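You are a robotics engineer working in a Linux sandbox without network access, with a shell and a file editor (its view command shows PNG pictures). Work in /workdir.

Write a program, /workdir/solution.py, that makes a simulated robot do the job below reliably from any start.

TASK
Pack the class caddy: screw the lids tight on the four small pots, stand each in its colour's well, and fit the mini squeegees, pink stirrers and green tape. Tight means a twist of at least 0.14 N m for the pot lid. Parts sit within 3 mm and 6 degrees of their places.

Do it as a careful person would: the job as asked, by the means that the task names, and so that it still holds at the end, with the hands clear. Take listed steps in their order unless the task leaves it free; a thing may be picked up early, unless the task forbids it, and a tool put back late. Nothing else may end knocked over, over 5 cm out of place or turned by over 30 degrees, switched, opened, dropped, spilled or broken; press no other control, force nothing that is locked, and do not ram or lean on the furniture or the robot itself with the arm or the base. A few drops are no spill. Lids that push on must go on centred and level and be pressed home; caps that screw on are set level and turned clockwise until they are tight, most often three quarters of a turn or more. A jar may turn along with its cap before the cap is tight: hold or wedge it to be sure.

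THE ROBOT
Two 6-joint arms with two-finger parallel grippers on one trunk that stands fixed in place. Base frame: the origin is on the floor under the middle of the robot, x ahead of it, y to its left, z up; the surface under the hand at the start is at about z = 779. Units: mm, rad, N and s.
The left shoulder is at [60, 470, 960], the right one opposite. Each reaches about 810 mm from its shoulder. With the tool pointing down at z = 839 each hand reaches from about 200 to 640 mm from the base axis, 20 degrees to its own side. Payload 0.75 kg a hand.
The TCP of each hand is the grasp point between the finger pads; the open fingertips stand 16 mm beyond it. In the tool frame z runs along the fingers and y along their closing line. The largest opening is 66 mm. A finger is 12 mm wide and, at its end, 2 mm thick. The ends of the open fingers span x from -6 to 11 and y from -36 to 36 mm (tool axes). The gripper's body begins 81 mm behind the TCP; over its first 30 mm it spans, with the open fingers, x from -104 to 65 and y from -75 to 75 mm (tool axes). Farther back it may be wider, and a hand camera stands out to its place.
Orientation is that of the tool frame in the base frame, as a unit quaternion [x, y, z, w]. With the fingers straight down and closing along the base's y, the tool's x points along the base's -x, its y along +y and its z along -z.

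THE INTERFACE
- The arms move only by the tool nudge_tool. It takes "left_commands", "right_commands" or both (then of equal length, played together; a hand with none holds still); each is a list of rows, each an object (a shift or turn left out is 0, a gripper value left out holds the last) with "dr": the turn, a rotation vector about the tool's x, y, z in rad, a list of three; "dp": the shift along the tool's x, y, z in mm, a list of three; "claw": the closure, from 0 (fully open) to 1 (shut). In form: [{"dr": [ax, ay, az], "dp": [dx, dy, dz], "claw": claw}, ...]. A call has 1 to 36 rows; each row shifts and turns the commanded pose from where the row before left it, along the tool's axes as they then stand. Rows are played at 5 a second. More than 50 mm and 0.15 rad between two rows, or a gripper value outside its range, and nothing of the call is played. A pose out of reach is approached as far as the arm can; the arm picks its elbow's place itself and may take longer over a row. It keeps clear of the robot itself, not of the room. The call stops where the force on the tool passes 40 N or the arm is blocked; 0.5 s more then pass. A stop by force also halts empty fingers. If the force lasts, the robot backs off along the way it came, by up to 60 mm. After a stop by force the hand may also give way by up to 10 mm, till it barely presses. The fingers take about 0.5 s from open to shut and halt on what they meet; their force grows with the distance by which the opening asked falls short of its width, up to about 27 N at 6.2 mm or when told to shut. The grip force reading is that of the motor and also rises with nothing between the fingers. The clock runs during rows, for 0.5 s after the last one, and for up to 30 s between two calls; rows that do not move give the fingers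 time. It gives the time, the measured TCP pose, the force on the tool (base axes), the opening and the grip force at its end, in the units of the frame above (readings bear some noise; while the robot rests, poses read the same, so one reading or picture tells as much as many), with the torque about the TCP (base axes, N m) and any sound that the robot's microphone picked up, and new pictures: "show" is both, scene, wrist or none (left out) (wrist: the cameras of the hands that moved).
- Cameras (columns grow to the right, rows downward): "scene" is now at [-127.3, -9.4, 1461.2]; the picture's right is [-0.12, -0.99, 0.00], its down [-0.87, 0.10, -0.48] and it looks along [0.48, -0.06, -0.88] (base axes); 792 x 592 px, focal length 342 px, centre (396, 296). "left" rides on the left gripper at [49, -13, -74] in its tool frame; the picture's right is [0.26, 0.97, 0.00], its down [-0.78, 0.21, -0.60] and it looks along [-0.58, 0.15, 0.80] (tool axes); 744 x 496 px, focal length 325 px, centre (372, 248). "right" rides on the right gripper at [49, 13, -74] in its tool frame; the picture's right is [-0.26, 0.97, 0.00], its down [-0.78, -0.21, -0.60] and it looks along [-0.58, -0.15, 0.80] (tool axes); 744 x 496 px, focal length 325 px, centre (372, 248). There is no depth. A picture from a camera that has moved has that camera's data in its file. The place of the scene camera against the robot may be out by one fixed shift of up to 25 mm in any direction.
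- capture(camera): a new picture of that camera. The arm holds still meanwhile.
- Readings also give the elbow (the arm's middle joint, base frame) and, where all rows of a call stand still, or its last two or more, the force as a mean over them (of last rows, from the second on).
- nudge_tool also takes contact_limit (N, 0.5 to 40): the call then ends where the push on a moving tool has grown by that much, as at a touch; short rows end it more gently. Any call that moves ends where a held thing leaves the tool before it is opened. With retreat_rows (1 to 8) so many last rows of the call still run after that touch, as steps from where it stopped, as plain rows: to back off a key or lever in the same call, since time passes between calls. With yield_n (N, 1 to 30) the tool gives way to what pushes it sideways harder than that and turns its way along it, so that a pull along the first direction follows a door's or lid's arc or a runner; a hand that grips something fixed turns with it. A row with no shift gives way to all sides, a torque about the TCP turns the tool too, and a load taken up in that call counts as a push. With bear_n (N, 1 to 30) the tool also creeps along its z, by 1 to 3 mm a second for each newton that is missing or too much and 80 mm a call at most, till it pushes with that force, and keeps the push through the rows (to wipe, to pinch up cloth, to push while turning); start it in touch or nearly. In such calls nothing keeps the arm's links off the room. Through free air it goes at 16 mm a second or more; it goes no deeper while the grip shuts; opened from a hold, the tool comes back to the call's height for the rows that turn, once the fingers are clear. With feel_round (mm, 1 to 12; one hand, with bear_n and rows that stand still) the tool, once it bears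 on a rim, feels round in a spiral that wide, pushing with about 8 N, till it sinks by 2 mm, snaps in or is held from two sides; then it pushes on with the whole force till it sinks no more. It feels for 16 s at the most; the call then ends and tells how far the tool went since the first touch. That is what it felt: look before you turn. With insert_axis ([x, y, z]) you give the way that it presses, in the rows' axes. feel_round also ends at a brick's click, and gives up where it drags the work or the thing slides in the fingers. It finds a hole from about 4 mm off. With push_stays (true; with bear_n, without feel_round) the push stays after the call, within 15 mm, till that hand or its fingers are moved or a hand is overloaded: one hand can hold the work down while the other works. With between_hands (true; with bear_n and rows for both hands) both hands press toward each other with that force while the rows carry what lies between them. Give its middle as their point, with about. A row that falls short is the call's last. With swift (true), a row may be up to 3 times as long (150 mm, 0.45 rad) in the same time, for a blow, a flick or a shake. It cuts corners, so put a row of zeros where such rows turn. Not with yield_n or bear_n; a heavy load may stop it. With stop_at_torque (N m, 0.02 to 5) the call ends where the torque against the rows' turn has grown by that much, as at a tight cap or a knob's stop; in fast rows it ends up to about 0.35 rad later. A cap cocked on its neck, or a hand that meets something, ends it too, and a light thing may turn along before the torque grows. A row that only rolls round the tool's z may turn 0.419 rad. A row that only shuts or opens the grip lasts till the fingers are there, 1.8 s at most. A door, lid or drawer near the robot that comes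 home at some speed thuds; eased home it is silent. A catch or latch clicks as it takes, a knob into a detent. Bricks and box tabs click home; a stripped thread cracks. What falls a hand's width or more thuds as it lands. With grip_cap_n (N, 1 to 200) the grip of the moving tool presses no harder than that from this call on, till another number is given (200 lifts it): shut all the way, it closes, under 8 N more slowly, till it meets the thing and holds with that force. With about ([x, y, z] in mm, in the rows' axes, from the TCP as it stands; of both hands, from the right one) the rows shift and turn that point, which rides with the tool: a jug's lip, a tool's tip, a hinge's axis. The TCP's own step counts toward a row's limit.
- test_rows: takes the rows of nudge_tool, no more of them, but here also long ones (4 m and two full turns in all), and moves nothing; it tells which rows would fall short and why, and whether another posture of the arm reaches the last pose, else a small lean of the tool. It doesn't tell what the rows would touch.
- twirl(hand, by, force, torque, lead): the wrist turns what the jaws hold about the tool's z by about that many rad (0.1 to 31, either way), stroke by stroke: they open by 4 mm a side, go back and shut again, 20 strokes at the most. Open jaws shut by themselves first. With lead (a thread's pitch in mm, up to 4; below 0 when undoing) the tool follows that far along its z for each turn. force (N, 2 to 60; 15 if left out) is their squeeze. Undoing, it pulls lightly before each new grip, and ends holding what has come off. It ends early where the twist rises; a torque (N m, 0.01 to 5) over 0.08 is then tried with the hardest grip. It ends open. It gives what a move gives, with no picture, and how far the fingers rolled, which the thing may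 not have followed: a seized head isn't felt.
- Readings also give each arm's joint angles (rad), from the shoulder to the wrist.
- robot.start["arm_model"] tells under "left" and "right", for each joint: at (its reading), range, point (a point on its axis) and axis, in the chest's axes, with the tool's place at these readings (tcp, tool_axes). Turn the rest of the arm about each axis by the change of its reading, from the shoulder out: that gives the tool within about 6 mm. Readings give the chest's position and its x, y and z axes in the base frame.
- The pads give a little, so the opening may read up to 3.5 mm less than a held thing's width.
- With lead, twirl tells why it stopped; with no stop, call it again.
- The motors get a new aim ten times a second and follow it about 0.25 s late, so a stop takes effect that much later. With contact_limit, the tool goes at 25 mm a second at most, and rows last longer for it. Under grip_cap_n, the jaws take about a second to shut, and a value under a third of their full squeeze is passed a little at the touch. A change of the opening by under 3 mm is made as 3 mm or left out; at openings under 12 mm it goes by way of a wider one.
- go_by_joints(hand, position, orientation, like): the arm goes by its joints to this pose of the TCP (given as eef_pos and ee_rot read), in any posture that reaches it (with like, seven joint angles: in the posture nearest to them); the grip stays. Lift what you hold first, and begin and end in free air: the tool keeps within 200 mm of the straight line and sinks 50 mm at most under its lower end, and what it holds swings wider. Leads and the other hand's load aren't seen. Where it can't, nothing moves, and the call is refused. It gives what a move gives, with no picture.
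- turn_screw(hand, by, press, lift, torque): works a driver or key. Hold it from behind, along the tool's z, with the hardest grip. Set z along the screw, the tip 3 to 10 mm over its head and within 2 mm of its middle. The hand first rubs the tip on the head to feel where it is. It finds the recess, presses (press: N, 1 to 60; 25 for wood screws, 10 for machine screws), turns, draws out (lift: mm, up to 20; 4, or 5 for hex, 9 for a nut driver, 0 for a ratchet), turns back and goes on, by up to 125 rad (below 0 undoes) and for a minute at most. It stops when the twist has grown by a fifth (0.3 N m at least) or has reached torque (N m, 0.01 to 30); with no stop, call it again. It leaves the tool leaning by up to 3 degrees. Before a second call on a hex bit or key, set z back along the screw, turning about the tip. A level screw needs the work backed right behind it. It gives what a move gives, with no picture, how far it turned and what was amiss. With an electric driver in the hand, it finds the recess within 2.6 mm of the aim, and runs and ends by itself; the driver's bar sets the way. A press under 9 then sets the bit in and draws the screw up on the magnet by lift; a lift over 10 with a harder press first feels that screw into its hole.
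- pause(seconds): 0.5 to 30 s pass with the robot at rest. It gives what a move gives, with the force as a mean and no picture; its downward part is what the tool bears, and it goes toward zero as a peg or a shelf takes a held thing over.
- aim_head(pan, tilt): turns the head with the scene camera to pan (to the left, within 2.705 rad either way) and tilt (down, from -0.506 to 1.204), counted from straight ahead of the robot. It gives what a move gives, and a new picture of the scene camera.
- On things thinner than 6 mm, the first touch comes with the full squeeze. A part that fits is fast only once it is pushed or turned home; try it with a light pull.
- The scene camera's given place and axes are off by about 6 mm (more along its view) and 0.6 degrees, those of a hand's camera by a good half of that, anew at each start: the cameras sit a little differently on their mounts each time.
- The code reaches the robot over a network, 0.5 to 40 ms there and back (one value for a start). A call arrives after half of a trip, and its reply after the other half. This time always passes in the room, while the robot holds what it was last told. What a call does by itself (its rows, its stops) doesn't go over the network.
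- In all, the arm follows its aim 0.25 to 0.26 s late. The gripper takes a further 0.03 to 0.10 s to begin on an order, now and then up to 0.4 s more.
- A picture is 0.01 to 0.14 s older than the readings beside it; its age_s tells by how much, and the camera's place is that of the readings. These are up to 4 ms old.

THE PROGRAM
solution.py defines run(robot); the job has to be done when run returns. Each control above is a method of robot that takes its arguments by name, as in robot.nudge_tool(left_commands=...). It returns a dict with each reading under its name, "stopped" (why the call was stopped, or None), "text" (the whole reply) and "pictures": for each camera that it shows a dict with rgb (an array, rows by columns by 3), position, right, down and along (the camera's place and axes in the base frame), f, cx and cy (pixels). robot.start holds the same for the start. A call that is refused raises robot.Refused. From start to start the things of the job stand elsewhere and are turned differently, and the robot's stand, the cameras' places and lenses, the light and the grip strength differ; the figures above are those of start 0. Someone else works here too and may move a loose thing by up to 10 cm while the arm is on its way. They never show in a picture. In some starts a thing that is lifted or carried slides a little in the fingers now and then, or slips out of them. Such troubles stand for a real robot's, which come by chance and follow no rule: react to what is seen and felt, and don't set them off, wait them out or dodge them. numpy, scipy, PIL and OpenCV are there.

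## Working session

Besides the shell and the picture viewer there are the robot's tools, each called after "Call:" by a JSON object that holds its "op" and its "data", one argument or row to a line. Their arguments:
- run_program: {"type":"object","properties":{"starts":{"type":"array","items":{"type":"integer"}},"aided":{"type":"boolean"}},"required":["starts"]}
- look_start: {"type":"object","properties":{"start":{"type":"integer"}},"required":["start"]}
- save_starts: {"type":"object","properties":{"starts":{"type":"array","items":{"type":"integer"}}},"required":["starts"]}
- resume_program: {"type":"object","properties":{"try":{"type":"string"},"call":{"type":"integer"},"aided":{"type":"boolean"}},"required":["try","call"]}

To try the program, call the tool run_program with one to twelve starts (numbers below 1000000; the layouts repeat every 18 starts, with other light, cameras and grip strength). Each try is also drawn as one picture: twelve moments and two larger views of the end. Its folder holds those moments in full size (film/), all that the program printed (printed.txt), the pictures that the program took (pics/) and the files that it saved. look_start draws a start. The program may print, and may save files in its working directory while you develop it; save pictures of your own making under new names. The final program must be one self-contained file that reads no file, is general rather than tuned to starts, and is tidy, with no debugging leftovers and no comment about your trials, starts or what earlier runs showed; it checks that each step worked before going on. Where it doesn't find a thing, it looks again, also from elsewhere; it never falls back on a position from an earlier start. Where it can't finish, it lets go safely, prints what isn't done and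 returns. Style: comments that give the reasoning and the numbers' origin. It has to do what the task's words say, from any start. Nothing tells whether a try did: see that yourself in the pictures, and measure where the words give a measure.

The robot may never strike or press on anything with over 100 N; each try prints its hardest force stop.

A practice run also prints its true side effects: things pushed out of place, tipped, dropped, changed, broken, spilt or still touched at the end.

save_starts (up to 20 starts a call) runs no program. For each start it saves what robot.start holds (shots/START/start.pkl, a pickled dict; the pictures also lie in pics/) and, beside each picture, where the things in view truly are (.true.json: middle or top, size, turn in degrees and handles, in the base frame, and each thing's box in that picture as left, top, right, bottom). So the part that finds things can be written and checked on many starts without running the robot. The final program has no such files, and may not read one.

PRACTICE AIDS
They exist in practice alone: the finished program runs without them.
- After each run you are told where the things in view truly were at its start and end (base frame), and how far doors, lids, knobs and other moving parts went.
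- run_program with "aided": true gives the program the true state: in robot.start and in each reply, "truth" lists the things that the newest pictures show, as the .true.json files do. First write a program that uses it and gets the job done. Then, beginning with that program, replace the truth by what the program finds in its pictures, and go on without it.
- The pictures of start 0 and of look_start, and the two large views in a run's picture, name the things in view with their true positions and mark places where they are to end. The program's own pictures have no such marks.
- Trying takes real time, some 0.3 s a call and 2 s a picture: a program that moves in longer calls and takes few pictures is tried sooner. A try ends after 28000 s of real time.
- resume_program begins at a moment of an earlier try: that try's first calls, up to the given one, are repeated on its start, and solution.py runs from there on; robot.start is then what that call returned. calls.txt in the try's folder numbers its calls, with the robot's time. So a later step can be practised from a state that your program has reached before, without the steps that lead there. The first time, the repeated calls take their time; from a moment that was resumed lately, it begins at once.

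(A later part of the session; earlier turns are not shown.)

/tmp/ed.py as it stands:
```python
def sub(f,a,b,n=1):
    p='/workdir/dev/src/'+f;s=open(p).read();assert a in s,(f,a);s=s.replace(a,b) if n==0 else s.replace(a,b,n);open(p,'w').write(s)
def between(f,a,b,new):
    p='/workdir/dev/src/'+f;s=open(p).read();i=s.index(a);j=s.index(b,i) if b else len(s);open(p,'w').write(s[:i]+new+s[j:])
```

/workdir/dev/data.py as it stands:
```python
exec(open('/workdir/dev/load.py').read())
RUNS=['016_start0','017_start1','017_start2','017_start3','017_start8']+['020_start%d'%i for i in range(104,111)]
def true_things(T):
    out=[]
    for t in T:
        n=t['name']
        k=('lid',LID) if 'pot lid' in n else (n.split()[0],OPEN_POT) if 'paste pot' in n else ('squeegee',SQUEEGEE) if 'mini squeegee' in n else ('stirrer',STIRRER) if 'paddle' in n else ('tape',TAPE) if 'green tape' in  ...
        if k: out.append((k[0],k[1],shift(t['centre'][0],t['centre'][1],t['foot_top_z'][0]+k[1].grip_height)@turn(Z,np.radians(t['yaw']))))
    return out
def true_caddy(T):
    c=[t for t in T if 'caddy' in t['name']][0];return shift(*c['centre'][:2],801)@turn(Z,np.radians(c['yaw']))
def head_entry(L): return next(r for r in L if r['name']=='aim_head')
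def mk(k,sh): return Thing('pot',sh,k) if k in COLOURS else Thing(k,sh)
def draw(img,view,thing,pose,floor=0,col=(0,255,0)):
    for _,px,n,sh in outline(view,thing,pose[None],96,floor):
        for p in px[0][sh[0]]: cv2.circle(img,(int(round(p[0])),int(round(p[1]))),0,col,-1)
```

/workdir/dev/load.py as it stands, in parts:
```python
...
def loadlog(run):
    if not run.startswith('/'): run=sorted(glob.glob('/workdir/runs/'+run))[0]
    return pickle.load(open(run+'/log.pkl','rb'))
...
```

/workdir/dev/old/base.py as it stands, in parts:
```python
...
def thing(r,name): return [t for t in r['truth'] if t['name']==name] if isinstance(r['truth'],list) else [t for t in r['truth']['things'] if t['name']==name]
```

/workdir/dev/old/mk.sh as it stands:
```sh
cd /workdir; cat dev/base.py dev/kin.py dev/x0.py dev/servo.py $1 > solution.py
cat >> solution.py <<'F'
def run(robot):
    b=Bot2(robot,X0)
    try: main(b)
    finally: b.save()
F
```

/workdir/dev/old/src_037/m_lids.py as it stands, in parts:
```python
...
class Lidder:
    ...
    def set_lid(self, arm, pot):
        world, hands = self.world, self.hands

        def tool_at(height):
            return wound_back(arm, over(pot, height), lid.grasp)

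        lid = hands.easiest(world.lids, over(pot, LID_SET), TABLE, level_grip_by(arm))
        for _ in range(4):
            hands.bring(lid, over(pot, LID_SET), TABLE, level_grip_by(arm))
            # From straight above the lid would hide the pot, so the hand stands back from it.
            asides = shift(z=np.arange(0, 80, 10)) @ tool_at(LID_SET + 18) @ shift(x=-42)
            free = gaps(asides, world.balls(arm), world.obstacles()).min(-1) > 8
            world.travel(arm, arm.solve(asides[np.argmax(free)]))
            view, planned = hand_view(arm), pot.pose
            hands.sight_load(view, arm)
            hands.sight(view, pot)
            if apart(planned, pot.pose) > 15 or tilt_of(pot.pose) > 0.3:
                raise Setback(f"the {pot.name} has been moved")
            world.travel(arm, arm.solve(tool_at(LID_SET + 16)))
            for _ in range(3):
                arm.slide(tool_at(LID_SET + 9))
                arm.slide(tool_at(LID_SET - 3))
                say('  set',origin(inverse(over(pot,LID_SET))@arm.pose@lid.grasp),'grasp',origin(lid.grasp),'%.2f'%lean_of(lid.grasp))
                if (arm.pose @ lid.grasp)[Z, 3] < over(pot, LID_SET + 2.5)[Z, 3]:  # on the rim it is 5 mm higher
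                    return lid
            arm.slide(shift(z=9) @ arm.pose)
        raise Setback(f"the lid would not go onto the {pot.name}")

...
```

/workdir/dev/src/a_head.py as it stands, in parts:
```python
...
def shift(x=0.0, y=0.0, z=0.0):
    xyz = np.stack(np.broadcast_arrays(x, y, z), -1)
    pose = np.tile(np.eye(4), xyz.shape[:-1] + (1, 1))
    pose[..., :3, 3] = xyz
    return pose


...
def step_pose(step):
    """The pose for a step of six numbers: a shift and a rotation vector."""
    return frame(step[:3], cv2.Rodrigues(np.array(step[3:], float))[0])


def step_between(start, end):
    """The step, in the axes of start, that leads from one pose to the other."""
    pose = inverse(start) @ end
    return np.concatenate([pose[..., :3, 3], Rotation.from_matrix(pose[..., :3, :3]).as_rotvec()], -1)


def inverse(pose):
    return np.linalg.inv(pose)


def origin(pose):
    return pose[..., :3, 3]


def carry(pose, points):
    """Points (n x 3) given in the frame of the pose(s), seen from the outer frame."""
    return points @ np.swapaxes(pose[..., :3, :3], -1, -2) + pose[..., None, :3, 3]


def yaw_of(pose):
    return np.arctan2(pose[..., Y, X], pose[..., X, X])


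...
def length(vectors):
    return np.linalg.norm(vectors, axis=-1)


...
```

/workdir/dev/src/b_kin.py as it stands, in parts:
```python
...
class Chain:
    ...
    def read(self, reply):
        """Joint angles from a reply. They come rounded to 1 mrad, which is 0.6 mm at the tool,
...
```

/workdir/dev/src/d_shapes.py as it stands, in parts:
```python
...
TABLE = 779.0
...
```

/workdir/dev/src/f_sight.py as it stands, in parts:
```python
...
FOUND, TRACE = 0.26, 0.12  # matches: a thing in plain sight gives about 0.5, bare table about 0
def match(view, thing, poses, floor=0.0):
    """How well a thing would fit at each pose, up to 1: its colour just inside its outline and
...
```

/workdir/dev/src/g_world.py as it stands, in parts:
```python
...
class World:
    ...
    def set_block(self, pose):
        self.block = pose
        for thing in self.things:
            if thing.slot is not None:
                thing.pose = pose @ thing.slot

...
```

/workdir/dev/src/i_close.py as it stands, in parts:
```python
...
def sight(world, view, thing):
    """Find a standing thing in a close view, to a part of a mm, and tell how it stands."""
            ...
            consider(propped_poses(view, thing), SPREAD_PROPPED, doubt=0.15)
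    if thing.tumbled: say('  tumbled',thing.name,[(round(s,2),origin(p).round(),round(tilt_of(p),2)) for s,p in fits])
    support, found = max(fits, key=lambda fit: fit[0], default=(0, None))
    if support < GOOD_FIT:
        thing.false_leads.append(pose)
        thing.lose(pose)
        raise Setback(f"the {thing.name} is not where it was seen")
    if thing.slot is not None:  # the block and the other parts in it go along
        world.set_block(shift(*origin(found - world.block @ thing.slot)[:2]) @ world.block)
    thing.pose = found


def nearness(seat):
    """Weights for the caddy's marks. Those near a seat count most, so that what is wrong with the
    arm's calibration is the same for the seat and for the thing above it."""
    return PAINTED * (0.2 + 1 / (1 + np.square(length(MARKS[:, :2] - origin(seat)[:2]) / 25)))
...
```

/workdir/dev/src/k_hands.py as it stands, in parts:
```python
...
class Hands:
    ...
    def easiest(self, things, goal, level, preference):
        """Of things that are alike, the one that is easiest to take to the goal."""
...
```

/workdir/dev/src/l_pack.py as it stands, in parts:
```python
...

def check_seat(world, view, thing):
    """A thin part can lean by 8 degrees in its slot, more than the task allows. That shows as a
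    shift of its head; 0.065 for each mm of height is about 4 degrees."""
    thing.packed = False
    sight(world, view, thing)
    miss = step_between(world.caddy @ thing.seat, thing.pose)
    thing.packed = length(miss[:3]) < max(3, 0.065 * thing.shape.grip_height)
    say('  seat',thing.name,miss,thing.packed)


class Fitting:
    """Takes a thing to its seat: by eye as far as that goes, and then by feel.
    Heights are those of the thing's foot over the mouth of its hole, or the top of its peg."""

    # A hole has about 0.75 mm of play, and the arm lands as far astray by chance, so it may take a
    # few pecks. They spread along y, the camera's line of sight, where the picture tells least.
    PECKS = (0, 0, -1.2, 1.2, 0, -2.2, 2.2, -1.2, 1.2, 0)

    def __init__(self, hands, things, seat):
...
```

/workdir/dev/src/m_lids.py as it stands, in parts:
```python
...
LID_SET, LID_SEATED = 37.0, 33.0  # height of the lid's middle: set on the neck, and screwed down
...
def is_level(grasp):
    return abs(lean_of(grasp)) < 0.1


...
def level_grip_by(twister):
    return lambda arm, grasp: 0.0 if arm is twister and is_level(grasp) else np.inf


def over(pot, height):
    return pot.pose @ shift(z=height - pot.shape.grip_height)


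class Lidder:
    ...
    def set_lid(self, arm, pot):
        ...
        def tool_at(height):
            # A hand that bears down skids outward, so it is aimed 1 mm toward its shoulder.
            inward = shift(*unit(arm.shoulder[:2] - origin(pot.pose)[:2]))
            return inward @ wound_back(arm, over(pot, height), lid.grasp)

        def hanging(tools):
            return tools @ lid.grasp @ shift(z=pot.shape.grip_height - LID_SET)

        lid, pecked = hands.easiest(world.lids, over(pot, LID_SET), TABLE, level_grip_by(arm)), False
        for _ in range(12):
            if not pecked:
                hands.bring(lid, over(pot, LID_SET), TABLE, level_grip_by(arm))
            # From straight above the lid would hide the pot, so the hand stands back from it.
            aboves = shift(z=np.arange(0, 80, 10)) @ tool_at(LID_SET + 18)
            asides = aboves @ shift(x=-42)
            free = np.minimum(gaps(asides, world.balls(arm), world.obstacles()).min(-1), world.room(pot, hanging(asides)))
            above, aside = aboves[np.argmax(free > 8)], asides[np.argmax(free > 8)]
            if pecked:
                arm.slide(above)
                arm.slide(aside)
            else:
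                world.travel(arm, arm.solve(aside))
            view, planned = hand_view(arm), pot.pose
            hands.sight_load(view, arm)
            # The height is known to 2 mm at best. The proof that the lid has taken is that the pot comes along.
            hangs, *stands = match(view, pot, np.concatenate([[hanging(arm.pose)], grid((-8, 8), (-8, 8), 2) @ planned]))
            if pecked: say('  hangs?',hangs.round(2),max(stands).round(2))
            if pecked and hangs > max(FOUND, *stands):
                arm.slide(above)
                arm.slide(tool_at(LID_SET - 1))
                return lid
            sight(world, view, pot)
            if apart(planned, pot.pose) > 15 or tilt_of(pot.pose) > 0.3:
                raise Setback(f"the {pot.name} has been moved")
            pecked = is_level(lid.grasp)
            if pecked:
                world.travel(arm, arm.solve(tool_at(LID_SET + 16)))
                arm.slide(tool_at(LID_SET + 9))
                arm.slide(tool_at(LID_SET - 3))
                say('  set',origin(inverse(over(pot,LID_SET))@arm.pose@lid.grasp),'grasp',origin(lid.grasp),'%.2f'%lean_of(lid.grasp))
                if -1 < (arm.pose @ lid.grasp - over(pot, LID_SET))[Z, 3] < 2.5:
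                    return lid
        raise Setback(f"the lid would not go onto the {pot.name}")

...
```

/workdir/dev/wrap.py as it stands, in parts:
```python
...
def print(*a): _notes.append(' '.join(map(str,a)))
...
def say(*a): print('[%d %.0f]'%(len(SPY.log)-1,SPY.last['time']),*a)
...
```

```bash
cd /workdir; cat > /tmp/t13.py <<'E'
# time series of tilts of thin parts in the caddy (changes only)
exec(open('/workdir/dev/data.py').read())
for run in sorted(sum([glob.glob('/workdir/runs/'+a) for a in sys.argv[1:]],[])):
    L=loadlog(run);print(run[14:]);last={};C=None;out={}
    for i,r in enumerate(L):
        T=r.get('truth') or []
        if any('caddy' in t['name'] for t in T): C=true_caddy(T)
        if C is None: continue
        held=[origin(p) for k,c,sh,p,g,se in r['world']['things'] if g is not None] if r.get('world') else []
        for t in T:
            if not any(k in t['name'] for k in('mini sq','paddle')): continue
            c=carry(inverse(C),np.array([t['centre']]))[0]
            if abs(c[1]-38)>8 or abs(c[0])>120 or c[2]>(13 if 'sq' in t['name'] else 30): continue
            key=int(round(c[0]/10)*10)
            key=min((-95,-45,68,103),key=lambda k:abs(k-c[0]))
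            st=(t['tilt'],round(c[1]-38))
            if last.get(key)!=t['tilt']:
                out.setdefault(key,[]).append('%d:%s%d'%(i,'+' if c[1]>38 else '-',t['tilt'])+('[%s]'%r['stack'][-4] if 0 else ''));last[key]=t['tilt']
    for k in sorted(out): print('  ',k,*out[k])
E
python3 /tmp/t13.py '03[6789]*' 2>&1 | cut -c1-420
```

```text
036_start18
   -45 98:-0 102:-1 116:-0 157:-1 160:-0 161:+3 176:-0 197:+1 201:+0 202:+8 224:+1 229:+0 246:-1 247:+8 268:-0 288:+1 293:+0 294:+1 309:-0 315:+5 337:-0 389:-1 395:-0 400:+1 401:+0 409:+2 415:-1 420:-0 438:+1 439:-0 441:-8 463:-0 467:-1 468:-0
   103 492:-0 512:+1 514:-0 516:+6 543:-0 557:-1 580:+0 606:+1 612:+0 626:+1 632:+0 644:+1 650:+0 653:-1 654:-0 656:+6 677:+1 685:-0 686:+1 689:-0 702:-1 707:-0 708:-1 716:+2 732:-0 736:-1 739:-0 747:-1 763:-0 768:-6 795:+0 807:+1 823:-0 827:-1 831:-2 832:-1 836:+2 842:-1 844:-0 848:-1 856:-0 867:-1 872:-6 894:+1 900:+0 901:+2 902:+1 921:-0 926:-1
036_start19
   -45 79:-0 83:-2 108:+1 112:+2 127:-0 132:+3 150:-0 152:-1 155:-0 178:-8 212:+1 217:-5 239:-0 243:-2 257:-0 261:-1 262:-5 279:-6 285:-0 289:-1 290:+5 323:+0 325:+1 328:+2 348:+0 354:-8 376:-0 391:-1 399:-0 421:-4 422:-8 449:-0 490:-1 501:-0 504:-1 505:+0 507:-5 524:-1 526:-0 527:+1 528:+0 529:+1 530:+0
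   103 549:-0 552:-1 554:-0 573:-1 577:-6 605:+0 643:+1 644:+0 653:+1 686:-2 695:-1 711:-0 731:+1 750:-0 818:-3 822:-4 823:-6 847:+1 853:+0 854:-1 855:-0 869:-1 871:-0 886:-1 894:-0 896:-1 906:-2 917:-0 922:+6 943:+0 959:-2 965:-1 971:-0 989:-1 991:-0 992:-1 1017:-0 1026:-1
036_start24
   -95 127:-1 130:-2 131:-1 132:-0 151:-8 173:-1 175:-0 178:+8 201:+0 206:+1 207:+0 222:-1 228:-0 244:-1 246:-0 266:+1 281:+0 301:-1 306:+5 328:+0 333:+1 334:+0 354:+8 376:+0 379:+1 390:+2 396:+0 398:+1 400:-3 401:-5 422:+1 425:+0 427:+2 438:+3 444:-1 447:-0 470:-3 485:-1 490:-2 512:-1 513:+0 514:+1 517:+0 518:+1 528:+0 529:+1 537:+0 977:-62 992:-61
   68 513:-1 516:-0 517:-1 518:-0 528:-2 545:+1 550:-0 551:-1 552:-0 559:-1 581:-0 600:+3 606:+4 607:+6 674:+1 680:-0 704:+6 737:+1 742:+0 750:+1 767:+0 772:+6 840:+1 842:+2 845:+3 864:+1 869:-6 896:-1 927:-3 937:-4 954:-0 956:-1 958:+6 992:+1 994:+0 995:+1 996:-2 997:-6 1018:+1 1020:+0 1021:+1 1024:+0 1040:-1 1044:-0 1052:+1 1157:+2 1159:+1 1160:-0 1162:-1
036_start27
   -95 113:-1 116:-0 135:-2 150:-0 171:-1 185:-2 191:-0 198:-1 217:-2 229:-3 235:+0 294:-1 299:+6 327:-0 333:-1 342:-2 348:+0 354:+1 368:+0 372:+2 386:-0 390:+2 399:+3 405:+0 408:+1 410:-3 425:-1 433:-3 448:+0 454:+1 463:+2 469:+0 474:+8
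   68 501:-0 505:+6 556:+1 559:+2 560:+6 592:-1 595:-2 597:+6 632:-1 640:-0 652:-1 668:-0 670:+1 671:+2 673:+1 675:-0 687:-1 718:-0 726:+6 755:-1 763:-0 812:-1 816:+6 857:+1 865:-0 875:+1 887:-0 888:-1 889:-0 890:-1 892:-0 910:-1 913:-0 914:-1 924:-0 955:-1 965:-0 992:-1 994:-0 1003:-1 1019:-0 1025:-1 1060:+0 1061:-2 1087:+0 1093:-1 1105:-2 1121:+1 1123:+0 1127:+1
037_start20
   -95 654:+0 658:-5 844:-6 877:+0 881:+4 912:+0 914:-1 916:+0
   68 726:-1 730:-0
037_start22
   -95 676:+1 680:+2 720:+1 752:+0
   -45 731:-2 733:+1 753:-0 754:-1 760:-0 761:-1 762:-0
   68 758:+0
   103 781:-1 785:-0 1221:-6 1262:-1 1267:-2 1271:-1
037_start3
   -95 618:+2 622:-1 636:-0 637:-1 638:-0
   68 734:+1 741:+0
037_start8
   -95 742:+0 746:+1 897:+0 899:+1 900:+0
   68 902:-1 906:-0
   103 938:-1 942:-0
038_start10
   -95 1241:-0 1299:-1 1300:-0 1303:-1 1304:-0
   -45 1310:-1 1314:+8 1353:-0 1355:-1 1395:-0 2173:-1 2174:-0
   68 1402:+1 1406:+0 1407:+1 1439:+0 1440:+1 1442:+0 2173:+1 2176:-0 2178:-1 2186:-0 2188:+1 2192:+0 2196:-1 2197:-6 2710:-0 2714:-1 2751:+0
   103 1439:+1 1443:-0 1444:-2 1446:-0 1449:+1 1450:+0 2054:+1 2056:-0 2173:+5 2174:+6 2747:+0 2753:+1 2754:+0
038_start11
   -95 466:-1 468:+2 469:+1 470:+0
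   -45 512:+0 516:-1 534:+0
   68 540:-0 543:+1 544:+0
   103 567:+0 574:-6 617:-1 621:-3 622:-6 644:+1 646:+2
038_start12
   -95 486:-0 507:-2 512:+3
   -45 508:-0 512:-3
   68 529:-1 532:-0
   103 550:-0 556:-1 558:-0
038_start13
   -95 1289:+0 1291:-1 1303:-0 1310:+8 1329:+9 1345:+1 1394:-0 1395:+1 1531:-0 1850:-4 1866:-7 1868:-8 2069:-9 2090:+0 2096:+4 2131:-0 2135:-2 2148:-3
   -45 2041:-1 2069:-8 2153:-1 2157:+2
   68 1701:-0 1705:-1 1706:-0 2069:-1 2074:-0 2075:-1 2079:-0
   103 1722:+0 1724:+1 1744:+0 2069:-1 2070:-0
038_start14
   -95 446:+1 450:+0
   -45 490:-1 494:+4 517:+1 519:+0 521:-1 522:+0
   68 538:-1 542:+6 566:-1 568:+0 569:-1 570:-0
   103 588:-0 592:-1 593:-0
038_start7
   -95 645:-0 836:+2 840:+3
   -45 714:+2 716:+1 717:+2 718:+4 870:+2 872:+1 874:+5 912:+2
   68 736:-1 740:+6 763:-1 767:-0 768:-1 784:-0
   103 785:-1 790:-0
039_start10
   -95 466:+0 469:-1 470:+8 492:-3 497:+8 516:+2 518:+3 520:+8 539:-2 546:+8 568:-2 575:-0 771:+2 773:+3 829:+4 857:+5 885:+8 919:+3 923:+8 982:+2 989:+5 1011:+0 1013:+1 1014:+0 1015:+2
   -45 620:-0 641:+8 774:+4 781:+8 801:+4 803:+2 805:+4 810:+8 830:+3 837:+8 859:+3 866:+8 886:+3 889:+4 919:+5 956:+3 963:+2 964:-0
   68 642:-0 645:-1 646:-0
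   103 669:+1 671:+2 673:+6 692:+2 699:+6 718:+1 725:+0
039_start13
   -95 596:-3 603:-8 622:-4 626:-8 645:-4 651:-5 794:-6 796:-2 798:-1 800:+0
   -45 692:+0 694:+1 696:+2 800:+3
   68 717:-1 730:+0
   103 744:+1 746:+2 747:+1 796:+0 798:+1 800:+0 801:+1 1175:-6 1225:-2 1232:-3
039_start15
   -95 529:-0 533:-5 684:-1 688:-2 698:-8 837:-2 841:+0
   -45 578:+0 581:+1 582:+5 626:+6 682:+8 699:+5 707:+8 726:+5 733:+8 752:+5 753:+4 760:+8 779:+6 780:+5 787:+8 806:+3
   68 600:-0 602:-1 605:-0 698:-1 700:-0 779:-6 853:-1 857:+0
   103 627:-0 698:-1 700:-0 779:+1 780:+0
039_start7
   -95 462:-0 634:+1 635:+4 671:+1 673:+2
   -45 509:-1 512:-0 531:+7 532:+8 638:+2 645:+3 646:-2
   68 532:-1 556:-0 559:-1 560:-0
   103 557:-1 562:-0
```

```bash
cd /workdir; grep -h "seat " runs/039_start10/notes.txt | head -5; cat > /tmp/t14.py <<'E'
import re
exec(open('/workdir/dev/data.py').read())
rows=[]
for run in sorted(sum([glob.glob('/workdir/runs/'+a) for a in sys.argv[1:]],[])):
    L=loadlog(run)
    for l in open(run+'/notes.txt'):
        m=re.match(r'\[(\d+) \d+\]\s+seat (squeegee|stirrer) \[(.*)\] (\w+)',l)
        if not m: continue
        i=int(m[1]);miss=np.array(m[3].split(),float)
        r=L[min(i,len(L)-1)]
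        while r['name']!='capture': i-=1;r=L[i]
        T=r['truth']
        if not any('caddy' in t['name'] for t in T): continue
        C=true_caddy(T);c=[]
        for t in T:
            if ('mini sq' if m[2]=='squeegee' else 'paddle') in t['name']:
                p=origin(inverse(C)@shift(*t['centre']))
                if abs(p[1]-38)<8 and abs(p[0])<120: c.append('(%.1f %.1f t%d y%.0f)'%(p[0],p[1]-38,t['tilt'],(t['yaw']-np.degrees(yaw_of(C))+90)%180-90))
        rows.append((m[2],abs(miss[5]),'%s %d %s %s %s %s'%(run[14:],i,r['stack'][-4][:4],miss[[0,1,5]],m[4][0],' '.join(c))))
for k in 'stirrer','squeegee':
    R=sorted([r for r in rows if r[0]==k],key=lambda r:-r[1])
    print(k,len(R))
    for r in R[:14 if k=='stirrer' else 4]: print(r[2])
E
python3 /tmp/t14.py '03[789]*'
```

```text
[350 556]   seat red pot [ 0.64  0.43  1.08 -0.01  0.    0.14] True
[386 589]   seat yellow pot [-0.34  0.07  0.62  0.02  0.    0.15] True
[407 612]   seat white pot [ 1.12 -0.62  0.44  0.01  0.    0.01] True
[430 642]   seat blue pot [ 0.27  0.58  0.83 -0.   -0.01  0.  ] True
[472 709]   seat squeegee [ 1.01  4.65 -0.09 -0.06  0.01 -0.02] False
stirrer 112
039_start10 939 atte [ 0.03  0.47 -0.15] T (68.4 -0.4 t0 y0) (103.4 0.4 t0 y8)
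039_start10 902 atte [-0.    0.19  0.14] T (68.4 -0.4 t0 y0) (103.4 0.4 t0 y8)
037_start22 1187 atte [12.71  0.72 -0.13] F (103.1 -0.5 t0 y0) (67.4 0.3 t0 y1)
039_start10 756 atte [ 0.16 -0.08  0.13] T (67.7 -0.2 t0 y0) (102.7 0.2 t0 y8)
037_start20 732 atte [-0.81  0.36 -0.12] T (68.2 -0.9 t0 y-1)
039_start7 539 atte [ 0.07 -1.44 -0.12] T (67.7 -1.6 t1 y-2)
039_start10 972 atte [0.28 0.19 0.11] T (67.4 -0.3 t0 y0) (103.4 0.4 t0 y8)
039_start10 1024 atte [0.21 0.25 0.11] T (68.1 -0.5 t0 y0) (103.1 -0.3 t0 y7)
038_start7 925 atte [ 0.78 -0.16 -0.1 ] T (102.8 -1.1 t0 y-1) (68.8 -0.7 t0 y-6)
039_start10 939 atte [0.15 0.25 0.1 ] T (68.4 -0.4 t0 y0) (103.4 0.4 t0 y8)
038_start7 822 atte [ 0.89 -0.13 -0.09] T (102.8 -1.1 t0 y-1) (68.8 -0.7 t0 y-6)
038_start7 883 atte [ 0.85 -0.19 -0.08] T (102.8 -1.1 t0 y-1) (68.8 -0.7 t0 y-6)
038_start7 1098 atte [ 0.83 -0.18 -0.08] T (102.8 -1.1 t0 y-1) (68.8 -0.7 t0 y-6)
039_start15 633 atte [ 0.51 -1.06 -0.08] T (104.4 -1.2 t0 y0) (68.4 -0.8 t0 y0)
squeegee 126
037_start22 682 atte [ 0.69 -0.71 -0.16] T (-95.1 0.1 t2 y0)
039_start7 515 atte [ 0.49 -1.63 -0.07] T (-94.6 -0.3 t0 y0) (-45.5 -0.7 t0 y-1)
037_start22 737 atte [-0.77  0.39 -0.06] T (-94.9 -0.9 t1 y0) (-46.2 -0.5 t1 y0)
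038_start10 1316 atte [ 0.19  3.93 -0.06] F (-95.2 -1.0 t0 y0) (-45.0 1.4 t8 y0)
```

```bash
cd /workdir; cat /tmp/ed.py; cp -r dev/src dev/old/src_039; python3 - <<'E'
exec(open('/tmp/ed.py').read())
sub('i_close','''        world.set_block(shift(*origin(found - world.block @ thing.slot)[:2]) @ world.block)
''','''        world.set_block(shift(*origin(found - world.block @ thing.slot)[:2]) @ world.block)
    elif thing.seat is not None and not shape.is_round:
        # Its lean shows poorly, but the shift of its head well, and it pivots 5 mm down in its slot.
        miss = step_between(world.caddy @ thing.seat, found)
        miss[3:5] = np.array([-miss[Y], miss[X]]) / (thing.seat[Z, 3] + 5)
        found = world.caddy @ thing.seat @ step_pose(miss)
''')
between('l_pack','def check_seat','class Fitting','''def check_seat(world, view, thing):
    """The slots let a thin part lean or turn by up to 8 degrees, more than the task's 6."""
    thing.packed = False
    sight(world, view, thing)
    miss = step_between(world.caddy @ thing.seat, thing.pose)
    if thing.shape.is_round:
        thing.packed = length(miss[:3]) < 3
    else:  # 0.08 rad leaves room for the error of these readings
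        thing.packed = abs(miss[Z]) < 3 and max(length(miss[3:5]), abs(miss[5])) < 0.08
    say('  seat',thing.name,miss,thing.packed)


''')
sub('m_lids','''            if pecked and hangs > max(FOUND, *stands):''','''            if touched and max(stands) < max(hangs, FOUND + 0.05):''')
sub('m_lids','''            if pecked: say(''','''            if touched: say(''')
sub('m_lids','''        lid, pecked = hands.easiest(world.lids, over(pot, LID_SET), TABLE, level_grip_by(arm)), False
''','''        lid = hands.easiest(world.lids, over(pot, LID_SET), TABLE, level_grip_by(arm))
        pecked = touched = False
''')
sub('m_lids','''            pecked = is_level(lid.grasp)
''','''            pecked, touched = is_level(lid.grasp), False
''')
sub('m_lids','''                if -1 < (arm.pose @ lid.grasp - over(pot, LID_SET))[Z, 3] < 2.5:
                    return lid
''','''                height = (arm.pose @ lid.grasp - over(pot, LID_SET))[Z, 3]
                touched = height > -1
                if touched and height < 2.5:
                    return lid
''')
E
sed -n '/def set_lid/,/would not go onto/p' dev/src/m_lids.py; grep -h "set \[" runs/03[89]*/notes.txt | awk '{print $0}' | sed 's/.*set \[//; s/\].*//' | awk '{print $3}' | sort -n | tr '\n' ' '
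```

```text
def sub(f,a,b,n=1):
    p='/workdir/dev/src/'+f;s=open(p).read();assert a in s,(f,a);s=s.replace(a,b) if n==0 else s.replace(a,b,n);open(p,'w').write(s)
def between(f,a,b,new):
    p='/workdir/dev/src/'+f;s=open(p).read();i=s.index(a);j=s.index(b,i) if b else len(s);open(p,'w').write(s[:i]+new+s[j:])
    def set_lid(self, arm, pot):
        """A lid that comes down within about 1.5 mm of the middle takes hold on the neck. Farther
        off it sits cocked and 2 to 5 mm higher, and gets another peck."""
        world, hands = self.world, self.hands

        def tool_at(height):
            # A hand that bears down skids outward, so it is aimed 1 mm toward its shoulder.
            inward = shift(*unit(arm.shoulder[:2] - origin(pot.pose)[:2]))
            return inward @ wound_back(arm, over(pot, height), lid.grasp)

        def hanging(tools):
            return tools @ lid.grasp @ shift(z=pot.shape.grip_height - LID_SET)

        lid, pecked = hands.easiest(world.lids, over(pot, LID_SET), TABLE, level_grip_by(arm)), False
        for _ in range(12):
            if not pecked:
                hands.bring(lid, over(pot, LID_SET), TABLE, level_grip_by(arm))
            # From straight above the lid would hide the pot, so the hand stands back from it.
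            aboves = shift(z=np.arange(0, 80, 10)) @ tool_at(LID_SET + 18)
            asides = aboves @ shift(x=-42)
            free = np.minimum(gaps(asides, world.balls(arm), world.obstacles()).min(-1), world.room(pot, hanging(asides)))
            above, aside = aboves[np.argmax(free > 8)], asides[np.argmax(free > 8)]
            if pecked:
                arm.slide(above)
                arm.slide(aside)
            else:
                world.travel(arm, arm.solve(aside))
            view, planned = hand_view(arm), pot.pose
            hands.sight_load(view, arm)
            # The height is known to 2 mm at best. The proof that the lid has taken is that the pot comes along.
            hangs, *stands = match(view, pot, np.concatenate([[hanging(arm.pose)], grid((-8, 8), (-8, 8), 2) @ planned]))
            if pecked: say('  hangs?',hangs.round(2),max(stands).round(2))
            if pecked and hangs > max(FOUND, *stands):
                arm.slide(above)
                arm.slide(tool_at(LID_SET - 1))
                return lid
            sight(world, view, pot)
            if apart(planned, pot.pose) > 15 or tilt_of(pot.pose) > 0.3:
                raise Setback(f"the {pot.name} has been moved")
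            pecked = is_level(lid.grasp)
            if pecked:
                world.travel(arm, arm.solve(tool_at(LID_SET + 16)))
                arm.slide(tool_at(LID_SET + 9))
                arm.slide(tool_at(LID_SET - 3))
                say('  set',origin(inverse(over(pot,LID_SET))@arm.pose@lid.grasp),'grasp',origin(lid.grasp),'%.2f'%lean_of(lid.grasp))
                if -1 < (arm.pose @ lid.grasp - over(pot, LID_SET))[Z, 3] < 2.5:
                    return lid
        raise Setback(f"the lid would not go onto the {pot.name}")
-3.64 0.59 0.77 0.8 0.91 0.95 0.96 1. 1.01 1.02 1.03 1.06 1.08 1.09 1.1 1.1 1.1 1.13 1.13 1.21 1.26 1.28 1.43 1.48 1.61 1.63 1.73 1.75 1.76 1.81 1.85 1.95 1.99 2.02 2.5 2.53 2.59 2.59 2.61 2.65 2.74 2.76 2.89 3.13 3.14 3.64 4.32 4.78 4.82 5.04 5.2 5.68 5.84 5.99 6.25 16.81 17.16 20.11 20.2 20.25 Traceback (most recent call last):
  File "<stdin>", line 2, in <module>
  File "<string>", line 3, in sub
FileNotFoundError: [Errno 2] No such file or directory: '/workdir/dev/src/i_close'
```

```bash
cd /workdir; sed -i "s#p='/workdir/dev/src/'+f;#p='/workdir/dev/src/'+f.replace('.py','')+'.py';#" /tmp/ed.py; python3 - <<'E'
exec(open('/tmp/ed.py').read())
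sub('i_close','''        world.set_block(shift(*origin(found - world.block @ thing.slot)[:2]) @ world.block)
''','''        world.set_block(shift(*origin(found - world.block @ thing.slot)[:2]) @ world.block)
    elif thing.seat is not None and not shape.is_round:
        # Its lean shows poorly, but the shift of its head well, and it pivots 5 mm down in its slot.
        miss = step_between(world.caddy @ thing.seat, found)
        miss[3:5] = np.array([-miss[Y], miss[X]]) / (thing.seat[Z, 3] + 5)
        found = world.caddy @ thing.seat @ step_pose(miss)
''')
between('l_pack','def check_seat','class Fitting','''def check_seat(world, view, thing):
    """The slots let a thin part lean or turn by up to 8 degrees, more than the task's 6."""
    thing.packed = False
    sight(world, view, thing)
    miss = step_between(world.caddy @ thing.seat, thing.pose)
    if thing.shape.is_round:
        thing.packed = length(miss[:3]) < 3
    else:  # 0.08 rad leaves room for the error of these readings
        thing.packed = abs(miss[Z]) < 3 and max(length(miss[3:5]), abs(miss[5])) < 0.08
    say('  seat',thing.name,miss,thing.packed)


''')
sub('m_lids','''            if pecked and hangs > max(FOUND, *stands):''','''            if touched and max(stands) < max(hangs, FOUND + 0.05):''')
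sub('m_lids','''            if pecked: say(''','''            if touched: say(''')
sub('m_lids','''        lid, pecked = hands.easiest(world.lids, over(pot, LID_SET), TABLE, level_grip_by(arm)), False
''','''        lid = hands.easiest(world.lids, over(pot, LID_SET), TABLE, level_grip_by(arm))
        pecked = touched = False
''')
sub('m_lids','''            pecked = is_level(lid.grasp)
''','''            pecked, touched = is_level(lid.grasp), False
''')
sub('m_lids','''                if -1 < (arm.pose @ lid.grasp - over(pot, LID_SET))[Z, 3] < 2.5:
                    return lid
''','''                height = (arm.pose @ lid.grasp - over(pot, LID_SET))[Z, 3]
                touched = height > -1
                if touched and height < 2.5:
                    return lid
''')
E
cat dev/mk.sh; cat dev/sb.sh; sh dev/mk.sh; python3 -c "import ast;ast.parse(open('solution.py').read())"
```

```text
cd /workdir; cat dev/src/*.py dev/wrap.py "$@" > solution.py; python3 -c "import solution"
# setbacks of runs, briefly
for d in "$@"; do echo "== $d"; awk '/SETBACK/{print $1,prev,$4,$5,$6,$7,$8; next} /!!|Not done|backing/{print; next} {prev=$0}' runs/$d/notes.txt | cut -c1-190 | tr -d "'" | awk '{k=$0; sub(/^[^ ]* /,"",k); if(k==p){n++} else {if(n)print "      (x" n+1 ")"; n=0; print}; p=k} END{if(n)print "      (x" n+1 ")"}'; done
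```

Call:
{"op": "run_program", "data": {
  "starts": [10,13,15,16,17,4,5,9],
  "aided": true
}}

```text
start 10: the program ran to its end; ended at 1011 s after 701 calls; force stops 0; side effects: none; picture: runs/040_start10/film.png
truly, at the start (base frame, mm): class caddy middle [530.0, 41.0, 800.0], turned -89.0 degrees; red paste pot middle [581.0, 291.0, 797.0], turned -41.0 degrees; yellow paste pot middle [428.0, 220.0, 797.0], turned 174.0 degrees; white paste pot middle [362.0, 304.0, 797.0], turned 106.0 degrees; blue paste pot middle [355.0, 211.0, 797.0], turned 72.0 degrees; mini squeegee middle [512.0, -176.0, 810.0], turned -103.0 degrees; paddle stirrer middle [500.0, -231.0, 826.0], turned -103.0 degrees; mini squeegee middle [561.0, -187.0, 810.0], turned -103.0 degrees; paddle stirrer middle [548.0, -242.0, 826.0], turned -103.0 degrees; green tape roll middle [410.0, 117.0, 786.0], turned 145.0 degrees; pot lid middle [337.0, 76.0, 785.0], turned -77.0 degrees; pot lid middle [494.0, 288.0, 785.0], turned 105.0 degrees; pot lid middle [393.0, -21.0, 785.0], turned 25.0 degrees; pot lid middle [381.0, -188.0, 785.0], turned -39.0 degrees; drying block middle [531.0, -205.0, 793.0], turned -103.0 degrees
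truly, at the end (base frame, mm): class caddy middle [529.0, 42.0, 800.0], turned -89.0 degrees; red paste pot middle [501.0, 131.0, 804.0], turned 127.0 degrees; yellow paste pot middle [501.0, 72.0, 804.0], turned -83.0 degrees; white paste pot middle [503.0, 11.0, 804.0], turned -170.0 degrees; blue paste pot middle [502.0, -49.0, 804.0], turned -95.0 degrees; mini squeegee middle [566.0, 137.0, 812.0], turned -90.0 degrees; paddle stirrer middle [568.0, -26.0, 828.0], turned -89.0 degrees; mini squeegee middle [568.0, 88.0, 812.0], turned -90.0 degrees; paddle stirrer middle [569.0, -60.0, 828.0], turned -88.0 degrees; green tape roll middle [568.0, 27.0, 808.0], turned 28.0 degrees; pot lid middle [501.0, 131.0, 819.0], turned 165.0 degrees; pot lid middle [501.0, 72.0, 819.0], turned -48.0 degrees; pot lid middle [503.0, 11.0, 819.0], turned 156.0 degrees; pot lid middle [502.0, -49.0, 819.0], turned -135.0 degrees; drying block middle [531.0, -204.0, 793.0], turned -104.0 degrees
setbacks 3 not done 0

start 13: the program ran to its end; ended at 942 s after 646 calls; force stops 0; side effects: none; picture: runs/040_start13/film.png
truly, at the start (base frame, mm): class caddy middle [483.0, -39.0, 800.0], turned -92.0 degrees; red paste pot middle [312.0, 125.0, 797.0], turned -12.0 degrees; yellow paste pot middle [465.0, 185.0, 797.0], turned -96.0 degrees; white paste pot middle [385.0, 154.0, 797.0], turned -158.0 degrees; blue paste pot middle [345.0, 33.0, 797.0], turned 48.0 degrees; mini squeegee middle [447.0, -223.0, 810.0], turned -104.0 degrees; paddle stirrer middle [434.0, -278.0, 826.0], turned -104.0 degrees; mini squeegee middle [496.0, -235.0, 810.0], turned -104.0 degrees; paddle stirrer middle [482.0, -290.0, 826.0], turned -104.0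 degrees; green tape roll middle [466.0, -411.0, 786.0], turned -62.0 degrees; pot lid middle [532.0, 172.0, 785.0], turned -4.0 degrees; pot lid middle [348.0, -339.0, 785.0], turned 24.0 degrees; pot lid middle [327.0, -90.0, 785.0], turned -39.0 degrees; pot lid middle [331.0, -265.0, 785.0], turned -96.0 degrees; drying block middle [466.0, -252.0, 793.0], turned -104.0 degrees
truly, at the end (base frame, mm): class caddy middle [483.0, -40.0, 800.0], turned -92.0 degrees; red paste pot middle [458.0, 52.0, 804.0], turned 44.0 degrees; yellow paste pot middle [457.0, -9.0, 804.0], turned -20.0 degrees; white paste pot middle [455.0, -69.0, 804.0], turned -171.0 degrees; blue paste pot middle [453.0, -128.0, 804.0], turned -156.0 degrees; mini squeegee middle [525.0, 54.0, 812.0], turned -92.0 degrees; paddle stirrer middle [520.0, -143.0, 829.0], turned 88.0 degrees; mini squeegee middle [523.0, 4.0, 812.0], turned -92.0 degrees; paddle stirrer middle [519.0, -108.0, 828.0], turned -92.0 degrees; green tape roll middle [521.0, -56.0, 808.0], turned -154.0 degrees; pot lid middle [458.0, 52.0, 819.0], turned 137.0 degrees; pot lid middle [453.0, -128.0, 819.0], turned -103.0 degrees; pot lid middle [457.0, -9.0, 819.0], turned 106.0 degrees; pot lid middle [455.0, -69.0, 819.0], turned -149.0 degrees; drying block middle [466.0, -252.0, 793.0], turned -104.0 degrees
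setbacks 1 not done 0

start 15: the program ran to its end; ended at 996 s after 682 calls; force stops 0; side effects: none; picture: runs/040_start15/film.png
truly, at the start (base frame, mm): class caddy middle [526.0, -11.0, 800.0], turned -91.0 degrees; red paste pot middle [454.0, 163.0, 797.0], turned -20.0 degrees; yellow paste pot middle [474.0, 242.0, 797.0], turned 145.0 degrees; white paste pot middle [365.0, 197.0, 797.0], turned -124.0 degrees; blue paste pot middle [580.0, 168.0, 797.0], turned -72.0 degrees; mini squeegee middle [470.0, -199.0, 810.0], turned -94.0 degrees; paddle stirrer middle [466.0, -256.0, 826.0], turned -94.0 degrees; mini squeegee middle [520.0, -203.0, 810.0], turned -94.0 degrees; paddle stirrer middle [516.0, -260.0, 826.0], turned -94.0 degrees; green tape roll middle [379.0, -246.0, 786.0], turned 89.0 degrees; pot lid middle [354.0, 8.0, 785.0], turned 11.0 degrees; pot lid middle [380.0, -169.0, 785.0], turned 17.0 degrees; pot lid middle [362.0, -84.0, 785.0], turned -102.0 degrees; pot lid middle [427.0, -336.0, 785.0], turned -143.0 degrees; drying block middle [493.0, -225.0, 793.0], turned -94.0 degrees
truly, at the end (base frame, mm): class caddy middle [526.0, -11.0, 800.0], turned -92.0 degrees; red paste pot middle [502.0, 79.0, 804.0], turned 106.0 degrees; yellow paste pot middle [499.0, 20.0, 804.0], turned -25.0 degrees; white paste pot middle [497.0, -40.0, 804.0], turned 79.0 degrees; blue paste pot middle [495.0, -100.0, 804.0], turned -20.0 degrees; mini squeegee middle [567.0, 82.0, 812.0], turned -93.0 degrees; paddle stirrer middle [560.0, -116.0, 828.0], turned -94.0 degrees; mini squeegee middle [565.0, 32.0, 812.0], turned -92.0 degrees; paddle stirrer middle [562.0, -80.0, 829.0], turned -92.0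 degrees; green tape roll middle [564.0, -28.0, 808.0], turned 172.0 degrees; pot lid middle [502.0, 79.0, 819.0], turned -71.0 degrees; pot lid middle [495.0, -100.0, 819.0], turned -57.0 degrees; pot lid middle [499.0, 20.0, 819.0], turned -145.0 degrees; pot lid middle [497.0, -40.0, 819.0], turned -153.0 degrees; drying block middle [487.0, -227.0, 793.0], turned -96.0 degrees
setbacks 1 not done 0

start 16: the program ran to its end; ended at 1055 s after 699 calls; force stops 0; side effects: none; picture: runs/040_start16/film.png
truly, at the start (base frame, mm): class caddy middle [476.0, 79.0, 800.0], turned -83.0 degrees; red paste pot middle [370.0, 267.0, 797.0], turned -97.0 degrees; yellow paste pot middle [482.0, 339.0, 797.0], turned 164.0 degrees; white paste pot middle [301.0, 188.0, 797.0], turned -140.0 degrees; blue paste pot middle [498.0, 262.0, 797.0], turned -72.0 degrees; mini squeegee middle [422.0, -102.0, 810.0], turned -86.0 degrees; paddle stirrer middle [425.0, -159.0, 826.0], turned -86.0 degrees; mini squeegee middle [472.0, -99.0, 810.0], turned -86.0 degrees; paddle stirrer middle [475.0, -155.0, 826.0], turned -86.0 degrees; green tape roll middle [458.0, -229.0, 786.0], turned 61.0 degrees; pot lid middle [345.0, 340.0, 785.0], turned 126.0 degrees; pot lid middle [303.0, 43.0, 785.0], turned -97.0 degrees; pot lid middle [350.0, -88.0, 785.0], turned -67.0 degrees; pot lid middle [332.0, -169.0, 785.0], turned 175.0 degrees; drying block middle [448.0, -124.0, 793.0], turned -86.0 degrees
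truly, at the end (base frame, mm): class caddy middle [442.0, 77.0, 800.0], turned -82.0 degrees; red paste pot middle [403.0, 163.0, 804.0], turned -63.0 degrees; yellow paste pot middle [410.0, 103.0, 804.0], turned -128.0 degrees; white paste pot middle [418.0, 43.0, 804.0], turned -105.0 degrees; blue paste pot middle [426.0, -15.0, 804.0], turned 4.0 degrees; mini squeegee middle [466.0, 176.0, 812.0], turned -84.0 degrees; paddle stirrer middle [494.0, -19.0, 829.0], turned -86.0 degrees; mini squeegee middle [474.0, 127.0, 812.0], turned -82.0 degrees; paddle stirrer middle [488.0, 14.0, 828.0], turned -83.0 degrees; green tape roll middle [481.0, 67.0, 808.0], turned 53.0 degrees; pot lid middle [403.0, 163.0, 819.0], turned -129.0 degrees; pot lid middle [410.0, 103.0, 819.0], turned 58.0 degrees; pot lid middle [418.0, 43.0, 819.0], turned 29.0 degrees; pot lid middle [426.0, -15.0, 819.0], turned 42.0 degrees; drying block middle [450.0, -123.0, 793.0], turned -86.0 degrees
setbacks 4 not done 0

start 17: the program ran to its end; ended at 1172 s after 794 calls; force stops 0; side effects: none; picture: runs/040_start17/film.png
truly, at the start (base frame, mm): class caddy middle [520.0, 21.0, 800.0], turned -92.0 degrees; red paste pot middle [427.0, 199.0, 797.0], turned -115.0 degrees; yellow paste pot middle [411.0, 269.0, 797.0], turned 97.0 degrees; white paste pot middle [558.0, 289.0, 797.0], turned 140.0 degrees; blue paste pot middle [591.0, 192.0, 797.0], turned 87.0 degrees; mini squeegee middle [471.0, -199.0, 810.0], turned -88.0 degrees; paddle stirrer middle [473.0, -256.0, 826.0], turned -88.0 degrees; mini squeegee middle [521.0, -197.0, 810.0], turned -88.0 degrees; paddle stirrer middle [523.0, -254.0, 826.0], turned -88.0 degrees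; green tape roll middle [358.0, -304.0, 786.0], turned 122.0 degrees; pot lid middle [338.0, 171.0, 785.0], turned 105.0 degrees; pot lid middle [322.0, 278.0, 785.0], turned -67.0 degrees; pot lid middle [363.0, -48.0, 785.0], turned -76.0 degrees; pot lid middle [379.0, 71.0, 785.0], turned 151.0 degrees; drying block middle [497.0, -222.0, 793.0], turned -88.0 degrees
truly, at the end (base frame, mm): class caddy middle [520.0, 20.0, 800.0], turned -92.0 degrees; red paste pot middle [495.0, 111.0, 804.0], turned 32.0 degrees; yellow paste pot middle [493.0, 52.0, 804.0], turned 160.0 degrees; white paste pot middle [491.0, -8.0, 804.0], turned 70.0 degrees; blue paste pot middle [490.0, -69.0, 804.0], turned 159.0 degrees; mini squeegee middle [562.0, 114.0, 812.0], turned -93.0 degrees; paddle stirrer middle [554.0, -84.0, 828.0], turned -93.0 degrees; mini squeegee middle [559.0, 64.0, 812.0], turned -93.0 degrees; paddle stirrer middle [556.0, -48.0, 828.0], turned -92.0 degrees; green tape roll middle [557.0, 4.0, 808.0], turned -134.0 degrees; pot lid middle [493.0, 52.0, 819.0], turned -96.0 degrees; pot lid middle [491.0, -8.0, 819.0], turned -41.0 degrees; pot lid middle [490.0, -69.0, 819.0], turned 32.0 degrees; pot lid middle [495.0, 111.0, 819.0], turned -23.0 degrees; drying block middle [496.0, -222.0, 793.0], turned -88.0 degrees
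setbacks 7 not done 0

start 4: the program ran to its end; ended at 1172 s after 828 calls; force stops 0; side effects: none; picture: runs/040_start4/film.png
truly, at the start (base frame, mm): class caddy middle [533.0, -71.0, 800.0], turned -100.0 degrees; red paste pot middle [384.0, -208.0, 797.0], turned 99.0 degrees; yellow paste pot middle [564.0, 141.0, 797.0], turned 117.0 degrees; white paste pot middle [394.0, 190.0, 797.0], turned 161.0 degrees; blue paste pot middle [388.0, 106.0, 797.0], turned -32.0 degrees; mini squeegee middle [490.0, -262.0, 810.0], turned -94.0 degrees; paddle stirrer middle [487.0, -319.0, 826.0], turned -94.0 degrees; mini squeegee middle [540.0, -265.0, 810.0], turned -94.0 degrees; paddle stirrer middle [537.0, -322.0, 826.0], turned -94.0 degrees; green tape roll middle [416.0, -302.0, 786.0], turned -116.0 degrees; pot lid middle [392.0, 11.0, 785.0], turned -66.0 degrees; pot lid middle [337.0, -108.0, 785.0], turned -168.0 degrees; pot lid middle [406.0, -105.0, 785.0], turned 79.0 degrees; pot lid middle [402.0, -438.0, 785.0], turned 20.0 degrees; drying block middle [514.0, -288.0, 793.0], turned -94.0 degrees
truly, at the end (base frame, mm): class caddy middle [531.0, -71.0, 800.0], turned -101.0 degrees; red paste pot middle [521.0, 22.0, 804.0], turned -43.0 degrees; yellow paste pot middle [510.0, -36.0, 804.0], turned -161.0 degrees; white paste pot middle [497.0, -96.0, 804.0], turned -89.0 degrees; blue paste pot middle [487.0, -154.0, 804.0], turned 70.0 degrees; mini squeegee middle [586.0, 16.0, 812.0], turned -102.0 degrees; paddle stirrer middle [550.0, -179.0, 828.0], turned 79.0 degrees; mini squeegee middle [577.0, -33.0, 812.0], turned -100.0 degrees; paddle stirrer middle [557.0, -145.0, 828.0], turned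 -99.0 degrees; green tape roll middle [565.0, -93.0, 808.0], turned 113.0 degrees; pot lid middle [510.0, -36.0, 819.0], turned -97.0 degrees; pot lid middle [521.0, 22.0, 819.0], turned 145.0 degrees; pot lid middle [487.0, -154.0, 819.0], turned -74.0 degrees; pot lid middle [497.0, -96.0, 819.0], turned 5.0 degrees; drying block middle [516.0, -286.0, 793.0], turned -93.0 degrees
setbacks 6 not done 0

start 5: the program ran to its end; ended at 886 s after 622 calls; force stops 0; side effects: none; picture: runs/040_start5/film.png
truly, at the start (base frame, mm): class caddy middle [426.0, 33.0, 800.0], turned -86.0 degrees; red paste pot middle [250.0, 214.0, 797.0], turned 46.0 degrees; yellow paste pot middle [443.0, 212.0, 797.0], turned -74.0 degrees; white paste pot middle [444.0, 290.0, 797.0], turned -117.0 degrees; blue paste pot middle [362.0, 224.0, 797.0], turned -128.0 degrees; mini squeegee middle [409.0, -151.0, 810.0], turned -86.0 degrees; paddle stirrer middle [413.0, -208.0, 826.0], turned -86.0 degrees; mini squeegee middle [459.0, -148.0, 810.0], turned -86.0 degrees; paddle stirrer middle [463.0, -205.0, 826.0], turned -86.0 degrees; green tape roll middle [313.0, -201.0, 786.0], turned 175.0 degrees; pot lid middle [275.0, 127.0, 785.0], turned -1.0 degrees; pot lid middle [247.0, 50.0, 785.0], turned 98.0 degrees; pot lid middle [305.0, -28.0, 785.0], turned -135.0 degrees; pot lid middle [266.0, -123.0, 785.0], turned -77.0 degrees; drying block middle [436.0, -174.0, 793.0], turned -86.0 degrees; backing sheet middle [672.0, 110.0, 779.0], its own corners [[522.0, 340.0, 779.0], [522.0, -120.0, 779.0], [822.0, -120.0, 779.0], [822.0, 340.0, 779.0]], 100% lying open
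truly, at the end (base frame, mm): class caddy middle [397.0, 26.0, 800.0], turned -86.0 degrees; red paste pot middle [363.0, 113.0, 804.0], turned 107.0 degrees; yellow paste pot middle [368.0, 53.0, 804.0], turned -47.0 degrees; white paste pot middle [372.0, -5.0, 804.0], turned -21.0 degrees; blue paste pot middle [376.0, -66.0, 804.0], turned -1.0 degrees; mini squeegee middle [428.0, 123.0, 812.0], turned -86.0 degrees; paddle stirrer middle [439.0, -39.0, 828.0], turned 93.0 degrees; mini squeegee middle [431.0, 74.0, 812.0], turned -86.0 degrees; paddle stirrer middle [442.0, -75.0, 828.0], turned -87.0 degrees; green tape roll middle [436.0, 13.0, 808.0], turned -1.0 degrees; pot lid middle [368.0, 53.0, 819.0], turned 86.0 degrees; pot lid middle [363.0, 113.0, 819.0], turned -161.0 degrees; pot lid middle [372.0, -5.0, 819.0], turned 12.0 degrees; pot lid middle [376.0, -66.0, 819.0], turned 145.0 degrees; drying block middle [434.0, -173.0, 793.0], turned -87.0 degrees; screen transfer middle [703.0, -450.0, 789.0], its own corners [[556.0, -222.0, 789.0], [556.0, -679.0, 789.0], [850.0, -679.0, 789.0], [850.0, -222.0, 789.0]], 99% lying open
setbacks 1 not done 0

start 9: the program ran to its end; ended at 1195 s after 827 calls; force stops 0; side effects: none; picture: runs/040_start9/film.png
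truly, at the start (base frame, mm): class caddy middle [548.0, 31.0, 800.0], turned -91.0 degrees; red paste pot middle [403.0, 175.0, 797.0], turned 177.0 degrees; yellow paste pot middle [503.0, 228.0, 797.0], turned 4.0 degrees; white paste pot middle [418.0, 253.0, 797.0], turned -50.0 degrees; blue paste pot middle [601.0, 219.0, 797.0], turned 52.0 degrees; mini squeegee middle [550.0, -148.0, 810.0], turned -100.0 degrees; paddle stirrer middle [540.0, -204.0, 826.0], turned -100.0 degrees; mini squeegee middle [599.0, -156.0, 810.0], turned -100.0 degrees; paddle stirrer middle [589.0, -212.0, 826.0], turned -100.0 degrees; green tape roll middle [493.0, -371.0, 786.0], turned -127.0 degrees; pot lid middle [413.0, 87.0, 785.0], turned -106.0 degrees; pot lid middle [432.0, -14.0, 785.0], turned -166.0 degrees; pot lid middle [568.0, -365.0, 785.0], turned -169.0 degrees; pot lid middle [440.0, -159.0, 785.0], turned -104.0 degrees; drying block middle [570.0, -175.0, 793.0], turned -100.0 degrees
truly, at the end (base frame, mm): class caddy middle [549.0, 29.0, 800.0], turned -90.0 degrees; red paste pot middle [522.0, 119.0, 804.0], turned -46.0 degrees; yellow paste pot middle [521.0, 59.0, 804.0], turned -121.0 degrees; white paste pot middle [521.0, 0.0, 804.0], turned 46.0 degrees; blue paste pot middle [520.0, -61.0, 804.0], turned -169.0 degrees; mini squeegee middle [587.0, 124.0, 812.0], turned -92.0 degrees; paddle stirrer middle [587.0, -38.0, 828.0], turned -90.0 degrees; mini squeegee middle [588.0, 74.0, 812.0], turned -90.0 degrees; paddle stirrer middle [588.0, -74.0, 829.0], turned -91.0 degrees; green tape roll middle [587.0, 13.0, 808.0], turned -38.0 degrees; pot lid middle [522.0, 119.0, 819.0], turned 69.0 degrees; pot lid middle [521.0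, 59.0, 819.0], turned -170.0 degrees; pot lid middle [520.0, -61.0, 819.0], turned -163.0 degrees; pot lid middle [521.0, 0.0, 819.0], turned 9.0 degrees; drying block middle [571.0, -175.0, 793.0], turned -100.0 degrees
setbacks 5 not done 0
```

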